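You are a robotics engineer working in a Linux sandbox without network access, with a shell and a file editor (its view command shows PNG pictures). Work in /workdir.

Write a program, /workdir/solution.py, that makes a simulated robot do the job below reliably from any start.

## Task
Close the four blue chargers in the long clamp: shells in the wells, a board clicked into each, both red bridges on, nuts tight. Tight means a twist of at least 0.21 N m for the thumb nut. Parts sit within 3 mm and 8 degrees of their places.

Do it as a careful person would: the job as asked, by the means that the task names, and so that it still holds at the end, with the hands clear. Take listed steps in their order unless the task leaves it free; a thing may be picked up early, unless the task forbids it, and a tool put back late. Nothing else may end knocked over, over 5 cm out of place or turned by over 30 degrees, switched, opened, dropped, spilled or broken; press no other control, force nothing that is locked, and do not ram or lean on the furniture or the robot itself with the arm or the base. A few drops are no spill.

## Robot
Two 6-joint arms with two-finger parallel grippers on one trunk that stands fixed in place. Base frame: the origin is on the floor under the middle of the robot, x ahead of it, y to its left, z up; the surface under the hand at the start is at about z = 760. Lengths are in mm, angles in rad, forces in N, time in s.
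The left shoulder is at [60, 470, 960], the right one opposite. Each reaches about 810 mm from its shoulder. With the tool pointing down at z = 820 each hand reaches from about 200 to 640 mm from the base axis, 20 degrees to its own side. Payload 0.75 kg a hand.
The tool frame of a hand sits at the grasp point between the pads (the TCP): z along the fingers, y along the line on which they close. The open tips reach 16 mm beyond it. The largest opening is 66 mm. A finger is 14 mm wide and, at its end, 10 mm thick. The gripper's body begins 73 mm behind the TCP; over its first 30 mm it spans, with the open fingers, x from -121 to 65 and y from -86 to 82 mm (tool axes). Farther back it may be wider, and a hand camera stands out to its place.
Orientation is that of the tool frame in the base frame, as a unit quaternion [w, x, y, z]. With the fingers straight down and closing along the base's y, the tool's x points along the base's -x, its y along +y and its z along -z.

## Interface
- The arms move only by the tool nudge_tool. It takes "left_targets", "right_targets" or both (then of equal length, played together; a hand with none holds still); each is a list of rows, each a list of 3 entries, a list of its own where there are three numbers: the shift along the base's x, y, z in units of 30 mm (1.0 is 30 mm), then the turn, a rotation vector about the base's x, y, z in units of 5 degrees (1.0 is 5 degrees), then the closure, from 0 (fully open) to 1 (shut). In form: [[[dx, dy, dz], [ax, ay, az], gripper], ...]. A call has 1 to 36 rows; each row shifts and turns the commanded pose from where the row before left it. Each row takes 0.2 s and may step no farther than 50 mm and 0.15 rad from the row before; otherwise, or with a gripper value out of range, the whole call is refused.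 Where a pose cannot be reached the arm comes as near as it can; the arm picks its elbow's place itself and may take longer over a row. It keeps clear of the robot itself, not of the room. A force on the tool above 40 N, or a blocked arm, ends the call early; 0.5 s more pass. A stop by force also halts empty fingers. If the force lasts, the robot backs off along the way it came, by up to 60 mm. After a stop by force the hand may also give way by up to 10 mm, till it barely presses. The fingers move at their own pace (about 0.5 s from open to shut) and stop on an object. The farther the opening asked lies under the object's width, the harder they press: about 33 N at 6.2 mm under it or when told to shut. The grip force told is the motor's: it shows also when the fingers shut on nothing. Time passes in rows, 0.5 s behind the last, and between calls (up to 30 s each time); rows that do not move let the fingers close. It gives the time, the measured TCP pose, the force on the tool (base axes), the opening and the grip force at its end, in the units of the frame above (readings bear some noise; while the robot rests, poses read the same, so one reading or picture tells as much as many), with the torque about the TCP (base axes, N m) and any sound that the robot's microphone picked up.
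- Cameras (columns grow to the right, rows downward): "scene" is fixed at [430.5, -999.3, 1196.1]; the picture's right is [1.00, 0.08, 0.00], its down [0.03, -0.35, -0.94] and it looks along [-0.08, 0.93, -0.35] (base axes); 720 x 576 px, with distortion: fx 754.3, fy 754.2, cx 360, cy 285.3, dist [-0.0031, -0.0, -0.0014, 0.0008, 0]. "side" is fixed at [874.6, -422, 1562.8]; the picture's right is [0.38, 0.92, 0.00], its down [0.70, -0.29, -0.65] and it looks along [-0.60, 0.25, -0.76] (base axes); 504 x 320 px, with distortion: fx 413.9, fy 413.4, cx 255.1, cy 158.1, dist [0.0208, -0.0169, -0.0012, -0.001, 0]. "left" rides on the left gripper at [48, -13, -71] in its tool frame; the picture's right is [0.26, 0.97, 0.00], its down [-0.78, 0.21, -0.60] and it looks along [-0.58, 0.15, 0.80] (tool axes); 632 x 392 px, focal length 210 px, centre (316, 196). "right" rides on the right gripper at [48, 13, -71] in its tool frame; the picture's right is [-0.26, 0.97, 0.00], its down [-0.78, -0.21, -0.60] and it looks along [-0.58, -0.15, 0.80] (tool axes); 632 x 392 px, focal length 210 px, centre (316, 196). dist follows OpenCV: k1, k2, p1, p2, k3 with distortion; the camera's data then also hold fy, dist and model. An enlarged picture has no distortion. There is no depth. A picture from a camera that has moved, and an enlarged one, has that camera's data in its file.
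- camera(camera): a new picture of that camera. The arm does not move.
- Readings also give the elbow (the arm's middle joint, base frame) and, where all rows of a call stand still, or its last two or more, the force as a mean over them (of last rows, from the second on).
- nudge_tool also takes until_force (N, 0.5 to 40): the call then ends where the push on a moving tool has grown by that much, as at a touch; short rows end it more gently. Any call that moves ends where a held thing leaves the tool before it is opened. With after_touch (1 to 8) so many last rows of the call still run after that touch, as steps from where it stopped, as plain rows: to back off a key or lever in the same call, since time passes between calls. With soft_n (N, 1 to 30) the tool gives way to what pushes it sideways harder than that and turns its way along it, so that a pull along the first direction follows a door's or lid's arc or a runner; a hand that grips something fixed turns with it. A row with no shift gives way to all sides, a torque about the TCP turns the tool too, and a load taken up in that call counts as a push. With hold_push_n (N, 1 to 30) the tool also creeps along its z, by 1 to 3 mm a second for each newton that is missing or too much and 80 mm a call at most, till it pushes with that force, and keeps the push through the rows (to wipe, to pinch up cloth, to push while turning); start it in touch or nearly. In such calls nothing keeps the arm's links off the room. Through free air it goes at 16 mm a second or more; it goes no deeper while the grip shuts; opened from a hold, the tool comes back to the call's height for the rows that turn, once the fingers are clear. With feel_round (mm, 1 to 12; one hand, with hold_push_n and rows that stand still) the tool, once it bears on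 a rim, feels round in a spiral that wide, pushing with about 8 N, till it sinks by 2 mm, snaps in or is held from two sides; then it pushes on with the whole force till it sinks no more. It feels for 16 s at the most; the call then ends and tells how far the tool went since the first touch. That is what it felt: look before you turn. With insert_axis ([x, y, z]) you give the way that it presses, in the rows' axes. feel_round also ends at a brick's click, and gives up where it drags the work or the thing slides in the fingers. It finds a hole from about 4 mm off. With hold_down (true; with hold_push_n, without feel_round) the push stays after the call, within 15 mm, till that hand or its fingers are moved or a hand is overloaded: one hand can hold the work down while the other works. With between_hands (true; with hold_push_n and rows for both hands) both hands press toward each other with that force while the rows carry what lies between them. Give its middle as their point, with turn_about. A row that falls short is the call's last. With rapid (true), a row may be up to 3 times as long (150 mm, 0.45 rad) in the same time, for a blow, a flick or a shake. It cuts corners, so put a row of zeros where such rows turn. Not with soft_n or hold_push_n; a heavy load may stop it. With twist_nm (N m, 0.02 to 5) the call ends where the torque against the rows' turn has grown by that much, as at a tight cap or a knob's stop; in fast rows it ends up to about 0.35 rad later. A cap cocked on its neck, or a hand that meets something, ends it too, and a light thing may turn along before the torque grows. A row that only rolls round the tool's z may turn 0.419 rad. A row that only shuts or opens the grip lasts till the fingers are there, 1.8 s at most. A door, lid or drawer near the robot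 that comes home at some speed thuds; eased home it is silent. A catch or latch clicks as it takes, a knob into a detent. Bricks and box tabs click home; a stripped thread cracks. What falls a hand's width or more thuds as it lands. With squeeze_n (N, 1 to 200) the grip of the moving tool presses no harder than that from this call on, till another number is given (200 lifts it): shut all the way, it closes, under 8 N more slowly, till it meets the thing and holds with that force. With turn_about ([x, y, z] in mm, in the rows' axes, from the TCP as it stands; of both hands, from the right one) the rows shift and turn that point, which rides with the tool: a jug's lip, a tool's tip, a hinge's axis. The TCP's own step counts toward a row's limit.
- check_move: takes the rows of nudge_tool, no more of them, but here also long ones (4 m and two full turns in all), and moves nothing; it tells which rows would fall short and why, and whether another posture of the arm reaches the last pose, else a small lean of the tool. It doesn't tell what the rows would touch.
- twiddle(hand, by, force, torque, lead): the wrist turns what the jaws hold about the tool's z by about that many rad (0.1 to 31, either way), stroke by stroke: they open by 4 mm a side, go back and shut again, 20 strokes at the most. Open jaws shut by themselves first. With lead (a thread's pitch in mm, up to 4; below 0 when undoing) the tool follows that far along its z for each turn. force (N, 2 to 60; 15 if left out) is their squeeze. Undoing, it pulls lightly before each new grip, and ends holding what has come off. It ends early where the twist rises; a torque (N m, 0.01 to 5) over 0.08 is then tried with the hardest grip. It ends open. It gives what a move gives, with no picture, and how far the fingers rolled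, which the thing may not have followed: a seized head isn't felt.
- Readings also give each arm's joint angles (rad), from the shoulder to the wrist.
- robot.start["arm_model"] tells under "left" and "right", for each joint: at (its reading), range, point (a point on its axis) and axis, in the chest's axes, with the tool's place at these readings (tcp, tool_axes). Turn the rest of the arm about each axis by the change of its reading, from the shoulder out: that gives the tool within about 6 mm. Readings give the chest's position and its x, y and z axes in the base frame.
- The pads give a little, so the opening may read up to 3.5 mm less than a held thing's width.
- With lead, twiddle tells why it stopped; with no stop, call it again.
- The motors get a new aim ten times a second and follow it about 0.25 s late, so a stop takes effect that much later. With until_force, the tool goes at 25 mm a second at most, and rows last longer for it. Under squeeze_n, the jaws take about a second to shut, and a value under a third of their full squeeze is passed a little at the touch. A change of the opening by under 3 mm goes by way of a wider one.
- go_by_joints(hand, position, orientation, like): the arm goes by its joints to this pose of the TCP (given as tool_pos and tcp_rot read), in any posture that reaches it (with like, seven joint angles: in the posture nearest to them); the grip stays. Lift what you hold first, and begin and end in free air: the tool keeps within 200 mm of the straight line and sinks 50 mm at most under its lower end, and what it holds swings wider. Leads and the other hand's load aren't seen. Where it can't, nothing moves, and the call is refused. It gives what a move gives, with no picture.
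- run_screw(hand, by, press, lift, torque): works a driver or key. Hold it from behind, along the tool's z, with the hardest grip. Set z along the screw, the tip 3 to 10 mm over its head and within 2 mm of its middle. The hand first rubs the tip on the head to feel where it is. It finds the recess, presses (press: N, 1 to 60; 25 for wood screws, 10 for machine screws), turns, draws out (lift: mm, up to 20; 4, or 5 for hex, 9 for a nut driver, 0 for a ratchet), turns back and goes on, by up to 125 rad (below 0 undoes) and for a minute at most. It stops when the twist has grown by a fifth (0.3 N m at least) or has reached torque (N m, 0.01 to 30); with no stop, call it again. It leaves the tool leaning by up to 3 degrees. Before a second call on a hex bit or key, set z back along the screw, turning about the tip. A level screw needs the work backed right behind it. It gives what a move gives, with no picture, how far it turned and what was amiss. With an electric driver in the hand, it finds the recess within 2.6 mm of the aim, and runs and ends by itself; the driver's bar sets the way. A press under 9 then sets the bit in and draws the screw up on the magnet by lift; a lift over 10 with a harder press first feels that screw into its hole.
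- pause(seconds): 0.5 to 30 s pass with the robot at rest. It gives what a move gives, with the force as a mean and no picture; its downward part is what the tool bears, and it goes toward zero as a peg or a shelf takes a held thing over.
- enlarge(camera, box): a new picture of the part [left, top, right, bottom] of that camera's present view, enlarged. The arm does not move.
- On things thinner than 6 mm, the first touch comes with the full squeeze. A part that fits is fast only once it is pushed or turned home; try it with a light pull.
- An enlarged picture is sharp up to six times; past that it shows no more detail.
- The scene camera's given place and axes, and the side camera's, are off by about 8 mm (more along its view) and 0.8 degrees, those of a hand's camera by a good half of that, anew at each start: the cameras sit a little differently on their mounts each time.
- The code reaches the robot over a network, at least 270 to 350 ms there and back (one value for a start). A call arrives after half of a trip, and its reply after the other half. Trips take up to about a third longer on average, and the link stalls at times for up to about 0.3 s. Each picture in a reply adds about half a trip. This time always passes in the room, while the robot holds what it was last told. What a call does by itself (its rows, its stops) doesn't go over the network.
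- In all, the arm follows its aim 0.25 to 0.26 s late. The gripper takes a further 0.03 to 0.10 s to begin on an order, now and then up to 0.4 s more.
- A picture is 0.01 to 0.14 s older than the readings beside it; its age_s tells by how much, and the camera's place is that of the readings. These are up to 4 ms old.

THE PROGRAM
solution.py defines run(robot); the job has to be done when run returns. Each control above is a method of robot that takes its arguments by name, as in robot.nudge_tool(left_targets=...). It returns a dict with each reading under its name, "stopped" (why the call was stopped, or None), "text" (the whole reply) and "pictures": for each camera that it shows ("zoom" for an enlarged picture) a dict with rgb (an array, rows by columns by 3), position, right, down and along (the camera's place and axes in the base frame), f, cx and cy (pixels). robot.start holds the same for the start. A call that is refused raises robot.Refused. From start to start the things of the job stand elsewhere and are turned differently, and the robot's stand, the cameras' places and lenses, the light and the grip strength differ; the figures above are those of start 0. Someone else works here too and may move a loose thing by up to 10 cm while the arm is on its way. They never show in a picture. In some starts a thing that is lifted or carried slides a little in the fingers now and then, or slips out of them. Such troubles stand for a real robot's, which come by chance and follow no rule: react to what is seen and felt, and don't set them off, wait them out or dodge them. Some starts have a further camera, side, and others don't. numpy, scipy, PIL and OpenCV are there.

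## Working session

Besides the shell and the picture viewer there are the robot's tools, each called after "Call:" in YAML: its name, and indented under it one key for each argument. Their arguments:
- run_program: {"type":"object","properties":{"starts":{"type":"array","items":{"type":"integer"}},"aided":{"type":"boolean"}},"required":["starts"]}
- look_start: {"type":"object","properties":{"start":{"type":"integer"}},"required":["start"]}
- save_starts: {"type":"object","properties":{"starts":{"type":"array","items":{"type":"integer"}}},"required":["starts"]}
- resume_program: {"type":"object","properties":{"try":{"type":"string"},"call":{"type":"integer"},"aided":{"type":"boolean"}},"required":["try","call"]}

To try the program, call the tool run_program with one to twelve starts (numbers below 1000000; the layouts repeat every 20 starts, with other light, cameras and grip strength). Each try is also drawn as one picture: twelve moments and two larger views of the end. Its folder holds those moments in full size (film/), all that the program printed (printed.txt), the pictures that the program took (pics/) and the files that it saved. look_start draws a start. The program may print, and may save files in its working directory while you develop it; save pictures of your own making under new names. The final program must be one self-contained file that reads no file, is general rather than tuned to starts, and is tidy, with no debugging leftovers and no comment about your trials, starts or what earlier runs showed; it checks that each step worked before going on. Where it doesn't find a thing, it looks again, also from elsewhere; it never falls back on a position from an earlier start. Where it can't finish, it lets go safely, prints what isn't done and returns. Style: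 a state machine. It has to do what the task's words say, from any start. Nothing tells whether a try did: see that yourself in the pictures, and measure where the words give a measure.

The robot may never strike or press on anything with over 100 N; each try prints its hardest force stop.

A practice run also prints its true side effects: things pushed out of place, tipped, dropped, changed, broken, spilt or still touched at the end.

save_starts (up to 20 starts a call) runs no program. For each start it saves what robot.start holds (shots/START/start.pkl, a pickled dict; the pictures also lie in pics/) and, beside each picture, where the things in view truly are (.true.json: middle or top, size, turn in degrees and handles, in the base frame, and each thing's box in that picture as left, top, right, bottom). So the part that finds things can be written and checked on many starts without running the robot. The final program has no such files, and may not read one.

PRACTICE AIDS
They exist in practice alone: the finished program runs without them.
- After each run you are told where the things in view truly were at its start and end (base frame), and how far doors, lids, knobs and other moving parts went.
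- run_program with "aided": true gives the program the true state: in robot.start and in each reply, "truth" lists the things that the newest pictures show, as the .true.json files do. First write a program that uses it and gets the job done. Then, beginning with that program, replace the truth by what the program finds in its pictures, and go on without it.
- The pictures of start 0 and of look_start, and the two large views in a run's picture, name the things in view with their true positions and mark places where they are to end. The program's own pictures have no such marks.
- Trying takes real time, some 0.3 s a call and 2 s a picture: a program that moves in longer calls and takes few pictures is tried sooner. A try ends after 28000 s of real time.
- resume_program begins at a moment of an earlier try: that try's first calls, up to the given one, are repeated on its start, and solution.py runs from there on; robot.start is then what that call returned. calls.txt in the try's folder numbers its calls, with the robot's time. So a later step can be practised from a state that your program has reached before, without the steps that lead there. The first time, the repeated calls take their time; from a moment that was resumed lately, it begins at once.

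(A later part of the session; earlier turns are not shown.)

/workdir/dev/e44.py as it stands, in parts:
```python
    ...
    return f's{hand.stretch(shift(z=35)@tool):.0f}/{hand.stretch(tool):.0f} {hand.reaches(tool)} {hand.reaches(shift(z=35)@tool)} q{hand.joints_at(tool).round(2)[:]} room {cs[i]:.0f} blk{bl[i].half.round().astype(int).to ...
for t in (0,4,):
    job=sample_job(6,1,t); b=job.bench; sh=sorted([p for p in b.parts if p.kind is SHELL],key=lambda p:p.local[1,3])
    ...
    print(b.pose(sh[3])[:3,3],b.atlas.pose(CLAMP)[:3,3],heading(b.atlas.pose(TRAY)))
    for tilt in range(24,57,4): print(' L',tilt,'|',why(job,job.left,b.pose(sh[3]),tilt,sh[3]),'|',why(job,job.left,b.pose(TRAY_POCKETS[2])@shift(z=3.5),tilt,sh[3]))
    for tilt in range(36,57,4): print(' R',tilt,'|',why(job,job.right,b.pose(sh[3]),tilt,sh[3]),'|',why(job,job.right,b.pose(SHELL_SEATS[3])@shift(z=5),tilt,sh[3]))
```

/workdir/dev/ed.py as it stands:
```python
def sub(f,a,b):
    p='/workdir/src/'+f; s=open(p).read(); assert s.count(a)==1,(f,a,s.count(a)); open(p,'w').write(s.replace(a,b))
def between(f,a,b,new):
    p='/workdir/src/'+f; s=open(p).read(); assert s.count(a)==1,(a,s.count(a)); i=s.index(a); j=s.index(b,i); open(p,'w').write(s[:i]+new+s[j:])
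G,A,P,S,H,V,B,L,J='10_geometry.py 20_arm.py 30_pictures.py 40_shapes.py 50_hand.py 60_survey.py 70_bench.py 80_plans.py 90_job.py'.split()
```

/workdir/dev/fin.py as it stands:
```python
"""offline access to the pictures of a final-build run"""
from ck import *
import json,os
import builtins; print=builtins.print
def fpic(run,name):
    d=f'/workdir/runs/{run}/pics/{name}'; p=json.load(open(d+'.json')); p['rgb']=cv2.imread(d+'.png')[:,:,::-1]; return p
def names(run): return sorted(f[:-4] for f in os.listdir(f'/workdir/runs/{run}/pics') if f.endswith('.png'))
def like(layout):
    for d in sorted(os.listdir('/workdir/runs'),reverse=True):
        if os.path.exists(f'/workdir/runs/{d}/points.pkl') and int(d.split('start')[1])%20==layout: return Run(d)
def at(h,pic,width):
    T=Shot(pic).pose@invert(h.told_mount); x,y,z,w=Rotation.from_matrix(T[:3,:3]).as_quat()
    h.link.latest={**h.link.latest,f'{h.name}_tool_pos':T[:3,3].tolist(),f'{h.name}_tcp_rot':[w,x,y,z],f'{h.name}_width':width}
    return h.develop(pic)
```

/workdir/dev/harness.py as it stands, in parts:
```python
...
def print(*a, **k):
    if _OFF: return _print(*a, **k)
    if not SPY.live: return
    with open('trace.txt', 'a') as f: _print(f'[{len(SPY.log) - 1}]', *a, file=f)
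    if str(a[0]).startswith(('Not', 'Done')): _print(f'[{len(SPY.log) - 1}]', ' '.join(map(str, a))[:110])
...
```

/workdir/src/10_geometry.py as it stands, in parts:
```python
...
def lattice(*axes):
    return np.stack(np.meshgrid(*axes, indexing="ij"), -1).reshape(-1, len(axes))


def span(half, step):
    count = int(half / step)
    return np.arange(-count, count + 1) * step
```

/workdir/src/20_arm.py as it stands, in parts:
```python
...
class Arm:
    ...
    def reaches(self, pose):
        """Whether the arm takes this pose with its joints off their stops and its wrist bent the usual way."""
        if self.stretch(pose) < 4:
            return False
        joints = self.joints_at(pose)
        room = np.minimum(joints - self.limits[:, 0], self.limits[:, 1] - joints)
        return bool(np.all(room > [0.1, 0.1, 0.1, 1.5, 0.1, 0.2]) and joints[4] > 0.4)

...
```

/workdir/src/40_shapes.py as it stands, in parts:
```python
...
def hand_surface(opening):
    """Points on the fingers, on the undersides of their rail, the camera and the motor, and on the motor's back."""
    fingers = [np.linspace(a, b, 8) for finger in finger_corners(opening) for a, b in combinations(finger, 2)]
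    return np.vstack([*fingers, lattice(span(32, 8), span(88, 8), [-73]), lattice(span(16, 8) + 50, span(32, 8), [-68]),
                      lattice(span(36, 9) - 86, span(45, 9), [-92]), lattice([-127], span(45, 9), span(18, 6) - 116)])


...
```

```bash
cd /workdir/dev; cat > /tmp/e.py <<'EOF'
from ed import *
sub(A,"[0.1, 0.1, 0.1, 1.5, 0.1, 0.2]","[0.1, 0.05, 0.1, 1.5, 0.1, 0.2]")
sub(S,"lattice(span(36, 9) - 86, span(45, 9), [-92]), lattice([-127], span(45, 9), span(18, 6) - 116)])","lattice(span(36, 9) - 86, span(27, 9), [-92]), lattice([-126], span(27, 9), span(18, 6) - 116)])")
EOF
PYTHONPATH=. python3 /tmp/e.py; (python3 e41.py 1 16 6 > /tmp/o6.txt &  python3 e41.py 2 14 7 > /tmp/o7.txt; wait); cat /tmp/o6.txt /tmp/o7.txt
```

```text
6 0     r0 r16 r36 l44r36 2s
6 1     r4 r20 r40 l44r40 3s
6 2     r4 r20 r36 l44r36 3s
6 3     r0 r20 r36 l44r36 3s
6 4     r4 r20 r36 l48r36 2s
6 5     r4 r20 r36 l40r36 3s
6 6     r0 r12 r32 l40r32 3s
6 7     r4 r20 r40 FAILshell1 2s
6 8     r0 r16 r36 FAILshell1 2s
6 9     r0 r12 r32 l44r32 3s
6 10     r0 r16 r36 l48r36 2s
6 11     r0 r20 r36 l44r36 3s
6 12     r0 r16 r36 l40r36 3s
6 13     r0 r16 r36 l44r36 2s
6 14     r0 r20 r36 l40r36 3s
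6 15     r4 r20 r36 FAILshell1 2s
7 0 rot r28(53) l36r0 l40r0 l40 7s
7 1 rot l36r0 l36r0 l36r0 l36 8s
7 2 rot l36r0 l36r0 l36r0 l40 8s
7 3 rot l36r0 l36r0 l36r0 l40 7s
7 4 rot r28 l4r28 l4r28 l40 9s
7 5 rot r32(65) l40r0 l40r0 l40 6s
7 6 rot r32 l4r32 l4r32 l36 7s
7 7 rot l36r0 l36r0 l36r0 l40 6s
7 8 rot r28(56) l36r0 l40r0 l40 6s
7 9 rot r32 l4r32 l4r32 l36 9s
7 10 rot r36 l12r36 l12r36 l36 7s
7 11 rot l36r0 l36r0 l36r0 l40 6s
7 12 rot r36(62) l36r0 l36r0 l36 8s
7 13 rot l36r0 l36r0 l36r0 l40 8s
```

```bash
cd /workdir/dev; sed -i 's/for t in (0,4,):/for t in (7,8,15):/; s/range(24,57,4)/range(40,61,4)/; s/range(36,57,4): print(. R.,tilt.*/range(32,45,4): print(" R",tilt,"|",why(job,job.right,b.pose(TRAY_POCKETS[2]),tilt,sh[3]),"|",why(job,job.right,b.pose(SHELL_SEATS[3])@shift(z=5),tilt,sh[3]))/' e44.py; python3 e44.py | grep -v '^ *\[\[\? *-\?[0-3]\.' | cut -c1-250
```

```text
tray [14.8 -7.8 -0.8] clamp [8.2 2.6]
[554.49  53.37 822.  ] [ 525.31 -336.1   795.5 ] -5.482291439317336
 L 40 | s21/23 True True q[0.52 1.09 0.75 0.72 1.1  1.72] room 15 blk[53, 125, 14] pt[-1, 16, 15] | s-6/-4 False False q[0.61 1.35 0.2  0.63 1.27 1.99] room 18 blk[8, 18, 20] pt[-11, 31, -11]
 L 44 | s26/27 True True q[0.5  1.08 0.8  0.81 1.07 1.64] room 15 blk[53, 125, 14] pt[-1, 16, 15] | s-0/1 False False q[0.59 1.31 0.31 0.72 1.19 1.9 ] room 18 blk[8, 18, 20] pt[-11, 31, -11]
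 L 48 | s30/31 True True q[0.48 1.07 0.84 0.91 1.06 1.56] room 16 blk[8, 18, 20] pt[-11, 31, -11] | s5/6 False False q[0.58 1.25 0.47 0.82 1.12 1.79] room 17 blk[8, 18, 20] pt[-11, 31, -11]
 L 52 | s34/34 True True q[0.47 1.08 0.87 1.   1.05 1.48] room 15 blk[8, 18, 20] pt[-11, 31, -11] | s10/9 False True q[0.56 1.23 0.55 0.93 1.08 1.69] room 16 blk[8, 18, 20] pt[-20, 43, -36]
 L 56 | s37/36 True True q[0.46 1.09 0.89 1.1  1.06 1.4 ] room 15 blk[8, 18, 20] pt[-10, 37, -23] | s13/13 False True q[0.55 1.22 0.61 1.03 1.05 1.6 ] room 13 blk[8, 18, 20] pt[-20, 43, -36]
 L 60 | s40/38 True True q[0.44 1.1  0.91 1.19 1.07 1.32] room 14 blk[8, 18, 20] pt[-10, 37, -23] | s17/15 False True q[0.54 1.22 0.65 1.13 1.04 1.52] room 10 blk[8, 18, 20] pt[-20, 43, -36]
 R 32 | s5/8 True True q[0.64 1.17 0.52 0.46 1.1  2.17] room 14 blk[53, 125, 14] pt[-1, 16, 15] | s130/133 True True q[-0.16  0.64  1.55  0.62  1.13  1.09] room 12 blk[30, 135, 18] pt[-1, 16, 15]
 R 36 | s14/16 True True q[0.63 1.12 0.66 0.55 1.   2.08] room 14 blk[53, 125, 14] pt[-1, 16, 15] | s129/132 True True q[-0.18  0.66  1.54  0.68  1.17  1.04] room 12 blk[30, 135, 18] pt[-1, 16, 15]
 R 40 | s22/23 True True q[0.61 1.08 0.75 0.66 0.92 1.97] room 15 blk[53, 125, 14] pt[-1, 16, 15] | s128/130 True True q[-0.2   0.69  1.53  0.74  1.21  0.99] room 13 blk[30, 135, 18] pt[-1, 16, 15]
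 R 44 | s29/30 True True q[0.6  1.06 0.83 0.78 0.86 1.86] room 9 blk[53, 125, 14] pt[-122, -27, -92] | s126/128 True True q[-0.23  0.71  1.52  0.8   1.25  0.95] room 13 blk[30, 135, 18] pt[-1, 16, 15]
tray [ 4.6 -3.6 -3.3] clamp [0.7 0.4]
[548.13  55.9  822.  ] [ 517.81 -338.25  795.5 ] -8.023231766774646
 L 40 | s23/24 True True q[0.51 1.08 0.77 0.73 1.12 1.68] room 15 blk[53, 125, 14] pt[-1, 16, 15] | s-2/-0 False False q[0.61 1.35 0.2  0.64 1.29 1.95] room 18 blk[8, 18, 20] pt[-11, 31, -11]
 L 44 | s27/28 True True q[0.5  1.07 0.81 0.82 1.1  1.6 ] room 15 blk[53, 125, 14] pt[-1, 16, 15] | s3/5 False False q[0.59 1.25 0.44 0.74 1.17 1.82] room 18 blk[8, 18, 20] pt[-11, 31, -11]
 L 48 | s31/31 True True q[0.48 1.07 0.84 0.91 1.09 1.52] room 16 blk[8, 18, 20] pt[-11, 31, -11] | s8/9 False True q[0.58 1.22 0.54 0.84 1.12 1.73] room 17 blk[8, 18, 20] pt[-11, 31, -11]
 L 52 | s34/34 True True q[0.47 1.08 0.87 1.   1.09 1.45] room 15 blk[8, 18, 20] pt[-11, 31, -11] | s12/12 False True q[0.56 1.2  0.6  0.94 1.1  1.64] room 16 blk[8, 18, 20] pt[-20, 43, -36]
 L 56 | s37/36 True True q[0.45 1.09 0.89 1.09 1.1  1.38] room 15 blk[8, 18, 20] pt[-10, 37, -23] | s16/15 False True q[0.55 1.2  0.65 1.04 1.08 1.56] room 13 blk[8, 18, 20] pt[-20, 43, -36]
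 L 60 | s39/38 True True q[0.44 1.1  0.91 1.18 1.11 1.31] room 14 blk[8, 18, 20] pt[-10, 37, -23] | s19/17 False True q[0.54 1.21 0.68 1.13 1.08 1.48] room 10 blk[8, 18, 20] pt[-20, 43, -36]
 R 32 | s14/17 True True q[0.66 1.1  0.67 0.45 1.   2.2 ] room 14 blk[53, 125, 14] pt[-1, 16, 15] | s137/140 True True q[-0.16  0.62  1.59  0.62  1.12  1.07] room 12 blk[30, 135, 18] pt[-1, 16, 15]
 R 36 | s23/25 True True q[0.65 1.06 0.78 0.55 0.91 2.1 ] room 14 blk[53, 125, 14] pt[-1, 16, 15] | s136/139 True True q[-0.19  0.64  1.58  0.68  1.16  1.02] room 12 blk[30, 135, 18] pt[-1, 16, 15]
 R 40 | s32/33 True True q[0.63 1.03 0.86 0.67 0.84 1.99] room 15 blk[53, 125, 14] pt[-1, 16, 15] | s135/137 True True q[-0.21  0.67  1.57  0.74  1.2   0.97] room 13 blk[30, 135, 18] pt[-1, 16, 15]
 R 44 | s39/41 True True q[0.62 1.01 0.93 0.79 0.78 1.87] room 9 blk[53, 125, 14] pt[-122, -27, -92] | s133/135 True True q[-0.23  0.69  1.56  0.8   1.24  0.93] room 13 blk[30, 135, 18] pt[-1, 16, 15]
tray [ 8.6 -2.1 -1.6] clamp [3. 1.]
[549.55  58.53 822.  ] [ 520.15 -337.67  795.5 ] -6.348710591538481
 L 40 | s26/28 True True q[0.51 1.06 0.81 0.73 1.09 1.68] room 15 blk[53, 125, 14] pt[-1, 16, 15] | s0/2 False False q[0.6  1.27 0.36 0.65 1.21 1.92] room 18 blk[8, 18, 20] pt[-11, 31, -11]
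 L 44 | s31/32 True True q[0.49 1.05 0.85 0.82 1.07 1.6 ] room 15 blk[53, 125, 14] pt[-1, 16, 15] | s6/7 False False q[0.59 1.22 0.5  0.75 1.14 1.82] room 18 blk[8, 18, 20] pt[-11, 31, -11]
 L 48 | s35/36 True True q[0.48 1.05 0.89 0.92 1.06 1.52] room 16 blk[8, 18, 20] pt[-11, 31, -11] | s11/11 False True q[0.57 1.19 0.58 0.85 1.09 1.73] room 17 blk[8, 18, 20] pt[-11, 31, -11]
 L 52 | s39/38 True True q[0.46 1.06 0.91 1.01 1.06 1.44] room 15 blk[8, 18, 20] pt[-11, 31, -11] | s15/15 False True q[0.56 1.18 0.64 0.95 1.06 1.64] room 16 blk[8, 18, 20] pt[-20, 43, -36]
 L 56 | s42/41 True True q[0.45 1.07 0.93 1.1  1.07 1.37] room 15 blk[8, 18, 20] pt[-10, 37, -23] | s19/18 False True q[0.55 1.18 0.69 1.05 1.05 1.55] room 13 blk[8, 18, 20] pt[-20, 43, -36]
 L 60 | s44/42 True True q[0.44 1.08 0.95 1.19 1.08 1.3 ] room 14 blk[8, 18, 20] pt[-10, 37, -23] | s22/21 False True q[0.54 1.19 0.72 1.15 1.05 1.47] room 10 blk[8, 18, 20] pt[-20, 43, -36]
 R 32 | s8/11 True True q[0.66 1.15 0.57 0.45 1.06 2.19] room 14 blk[53, 125, 14] pt[-1, 16, 15] | s135/138 True True q[-0.16  0.63  1.58  0.62  1.12  1.08] room 12 blk[30, 135, 18] pt[-1, 16, 15]
 R 36 | s17/19 True True q[0.64 1.1  0.7  0.55 0.96 2.09] room 14 blk[53, 125, 14] pt[-1, 16, 15] | s134/137 True True q[-0.19  0.65  1.57  0.68  1.16  1.03] room 12 blk[30, 135, 18] pt[-1, 16, 15]
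 R 40 | s25/27 True True q[0.63 1.06 0.79 0.66 0.89 1.99] room 15 blk[53, 125, 14] pt[-1, 16, 15] | s133/135 True True q[-0.21  0.67  1.56  0.74  1.2   0.98] room 13 blk[30, 135, 18] pt[-1, 16, 15]
 R 44 | s33/34 True True q[0.61 1.04 0.87 0.78 0.83 1.87] room 9 blk[53, 125, 14] pt[-122, -27, -92] | s131/133 True True q[-0.23  0.7   1.55  0.8   1.24  0.93] room 13 blk[30, 135, 18] pt[-1, 16, 15]
```

```bash
cd /workdir/dev; cat > /tmp/e.py <<'EOF'
from ed import *
sub(A,"[0.1, 0.05, 0.1, 1.5, 0.1, 0.2]","[0.1, 0.03, 0.1, 1.5, 0.1, 0.2]")
EOF
PYTHONPATH=. python3 /tmp/e.py; cat e39.py; (timeout 500 python3 e39.py 1 1 0 1 2 3 4 5 6 7 8 9 > /tmp/o6.txt &  timeout 500 python3 e39.py 2 1 10 11 12 13 14 15 16 17 18 19 > /tmp/o7.txt; wait); cat /tmp/o6.txt /tmp/o7.txt
```

```text
"""planner Monte Carlo"""
from fin import *
import ck,time
rng=np.random.default_rng(int(sys.argv[1])); N=int(sys.argv[2])
for lay in map(int,sys.argv[3:]):
    r=like(lay); k=min(k for k in r.points if k[1]=='choose')
    for t in range(N):
        t0=time.time(); job=r.job(k[0]); b,pl=job.bench,job.planner
        if t:
            b.atlas.state[27:30]+=rng.normal(size=3)*[7,7,2]; b.atlas.state[24:26]+=rng.normal(size=2)*4
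        if lay==9:
            b.forget_loose(BRIDGE); b.parts+=[Part(BRIDGE,None,shift(x+rng.normal()*5,y+rng.normal()*5,774)@turn(z=a+90+rng.normal()*3)) for x,y,a in((445,350,-29),(337,266,-124))]
        seats=pl.well_order()+JOB[4:]; out=[]
        for seat in seats:
            s=''
            for _ in range(4):
                p=pl.route(seat)
                if not p: s+='FAIL'+seat.kind.name+str(len(b.spares(seat))); break
                s+=f'{p.hand.name[0]}{180-lean_of(p.grip):.0f}'+(f'({p.cost:.0f})' if p.cost>180-lean_of(p.grip)+25 and p.seat is seat else '')
                p.part.carrier,p.part.local=p.seat.carrier,p.seat.local
                if p.seat is seat: b.fitted.append(p.part); break
            out.append(s)
        print(lay,t,'rot' if seats[0] is not JOB[0] else '   ',*out,f'{time.time()-t0:.0f}s',flush=True)
0 0     r0 r0 r4 r20 r0 r0 r0 r4 r0 FAILbridge0 r0 r0 5s
1 0     r0 r16 l0r0 l0r0 r0 r12 l0r0 l0r0 r0 l0r0 r0 r0 20s
2 0 rot r16 r36 l16r16 l12r16 r8 l0r8 l0r8 l0r8 r0 l8r12 r0 r4r0 27s
3 0     r0 r0 r0 r4 r0 r0 r0 r0 l0r0 r0(40) r0 r0 34s
4 0     r4 r20 l12r20 l12r20 r0 r8 l0r8 l0r8 r0 r4 r0 r8r0 10s
5 0     r20 l0r20 l0r20 l0r20 r8 l0r8 l0r8 l0r8 r0 r16 r0 r0 11s
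6 0     r0 r16 r36 l44r36 r0 r4 r20 l20r20 r0 r28 r0 r0 11s
7 0 rot r28(53) l36r0 l40r0 l40 r16 l0r16 l0r16 l0r16 r0 r0 r0 r12r0 12s
8 0     r0 r0 r0 r12 r0 r4 r12 r20 r0 l0r0 r0 r0 9s
9 0 rot r32 l36r0 l36r0 l36 r20 l0r20 l0r20 l0r20 l24r0 l20r0 r0 r0 14s
10 0     r0 r8 l0r8 l0r8 r0 r0 r16 l0r0 r0 r20 r0 r0 12s
11 0     r0 r8 l0r8 l0r8 r0 r0 r12 l0r0 r0 l4r0 r0 r0 22s
12 0     r0 r4 r24 l12r24 r0 r0 r8 l0r8 r0 r0 r0 r0 12s
13 0     r0 r0 r12 l0r12 r0 r0 r0 r16 r0 l0r0 r0 r0 21s
14 0     r0 r12 l8r12 l8r12 r0 r0 r16 l0r0 r0 l0r0 r0 r0 19s
15 0     r0 r8 r24 l8r8 r0 r0 r8 l0r0 r0 l12r0 r0 r0 15s
16 0     FAILshell0 FAILshell0 FAILshell0 FAILshell0 FAILboard0 FAILboard0 FAILboard0 FAILboard0 r0 r0 r0 r0 1s
17 0     r8 l0r8 l0r8 l0r8 r0 r16 l0r0 l0r0 r0 r0 r0 r0 8s
18 0     r0 r16 l0r16 l0r16 r0 r4 r20 l0r4 r0 r12 r0 r0 7s
19 0 rot r16 l0r16 l0r16 l24 r4 l0r4 l0r4 l0r4 r0 l16r0 r0 r0 13s
```

```bash
cd /workdir; cat src/*.py > solution.py; cp solution.py old/final_048.py; rm -rf old/src_048; cp -r src old/src_048; python3 -c "import solution; print('ok')"; awk 'length>130' solution.py | head
```

```text
ok
```

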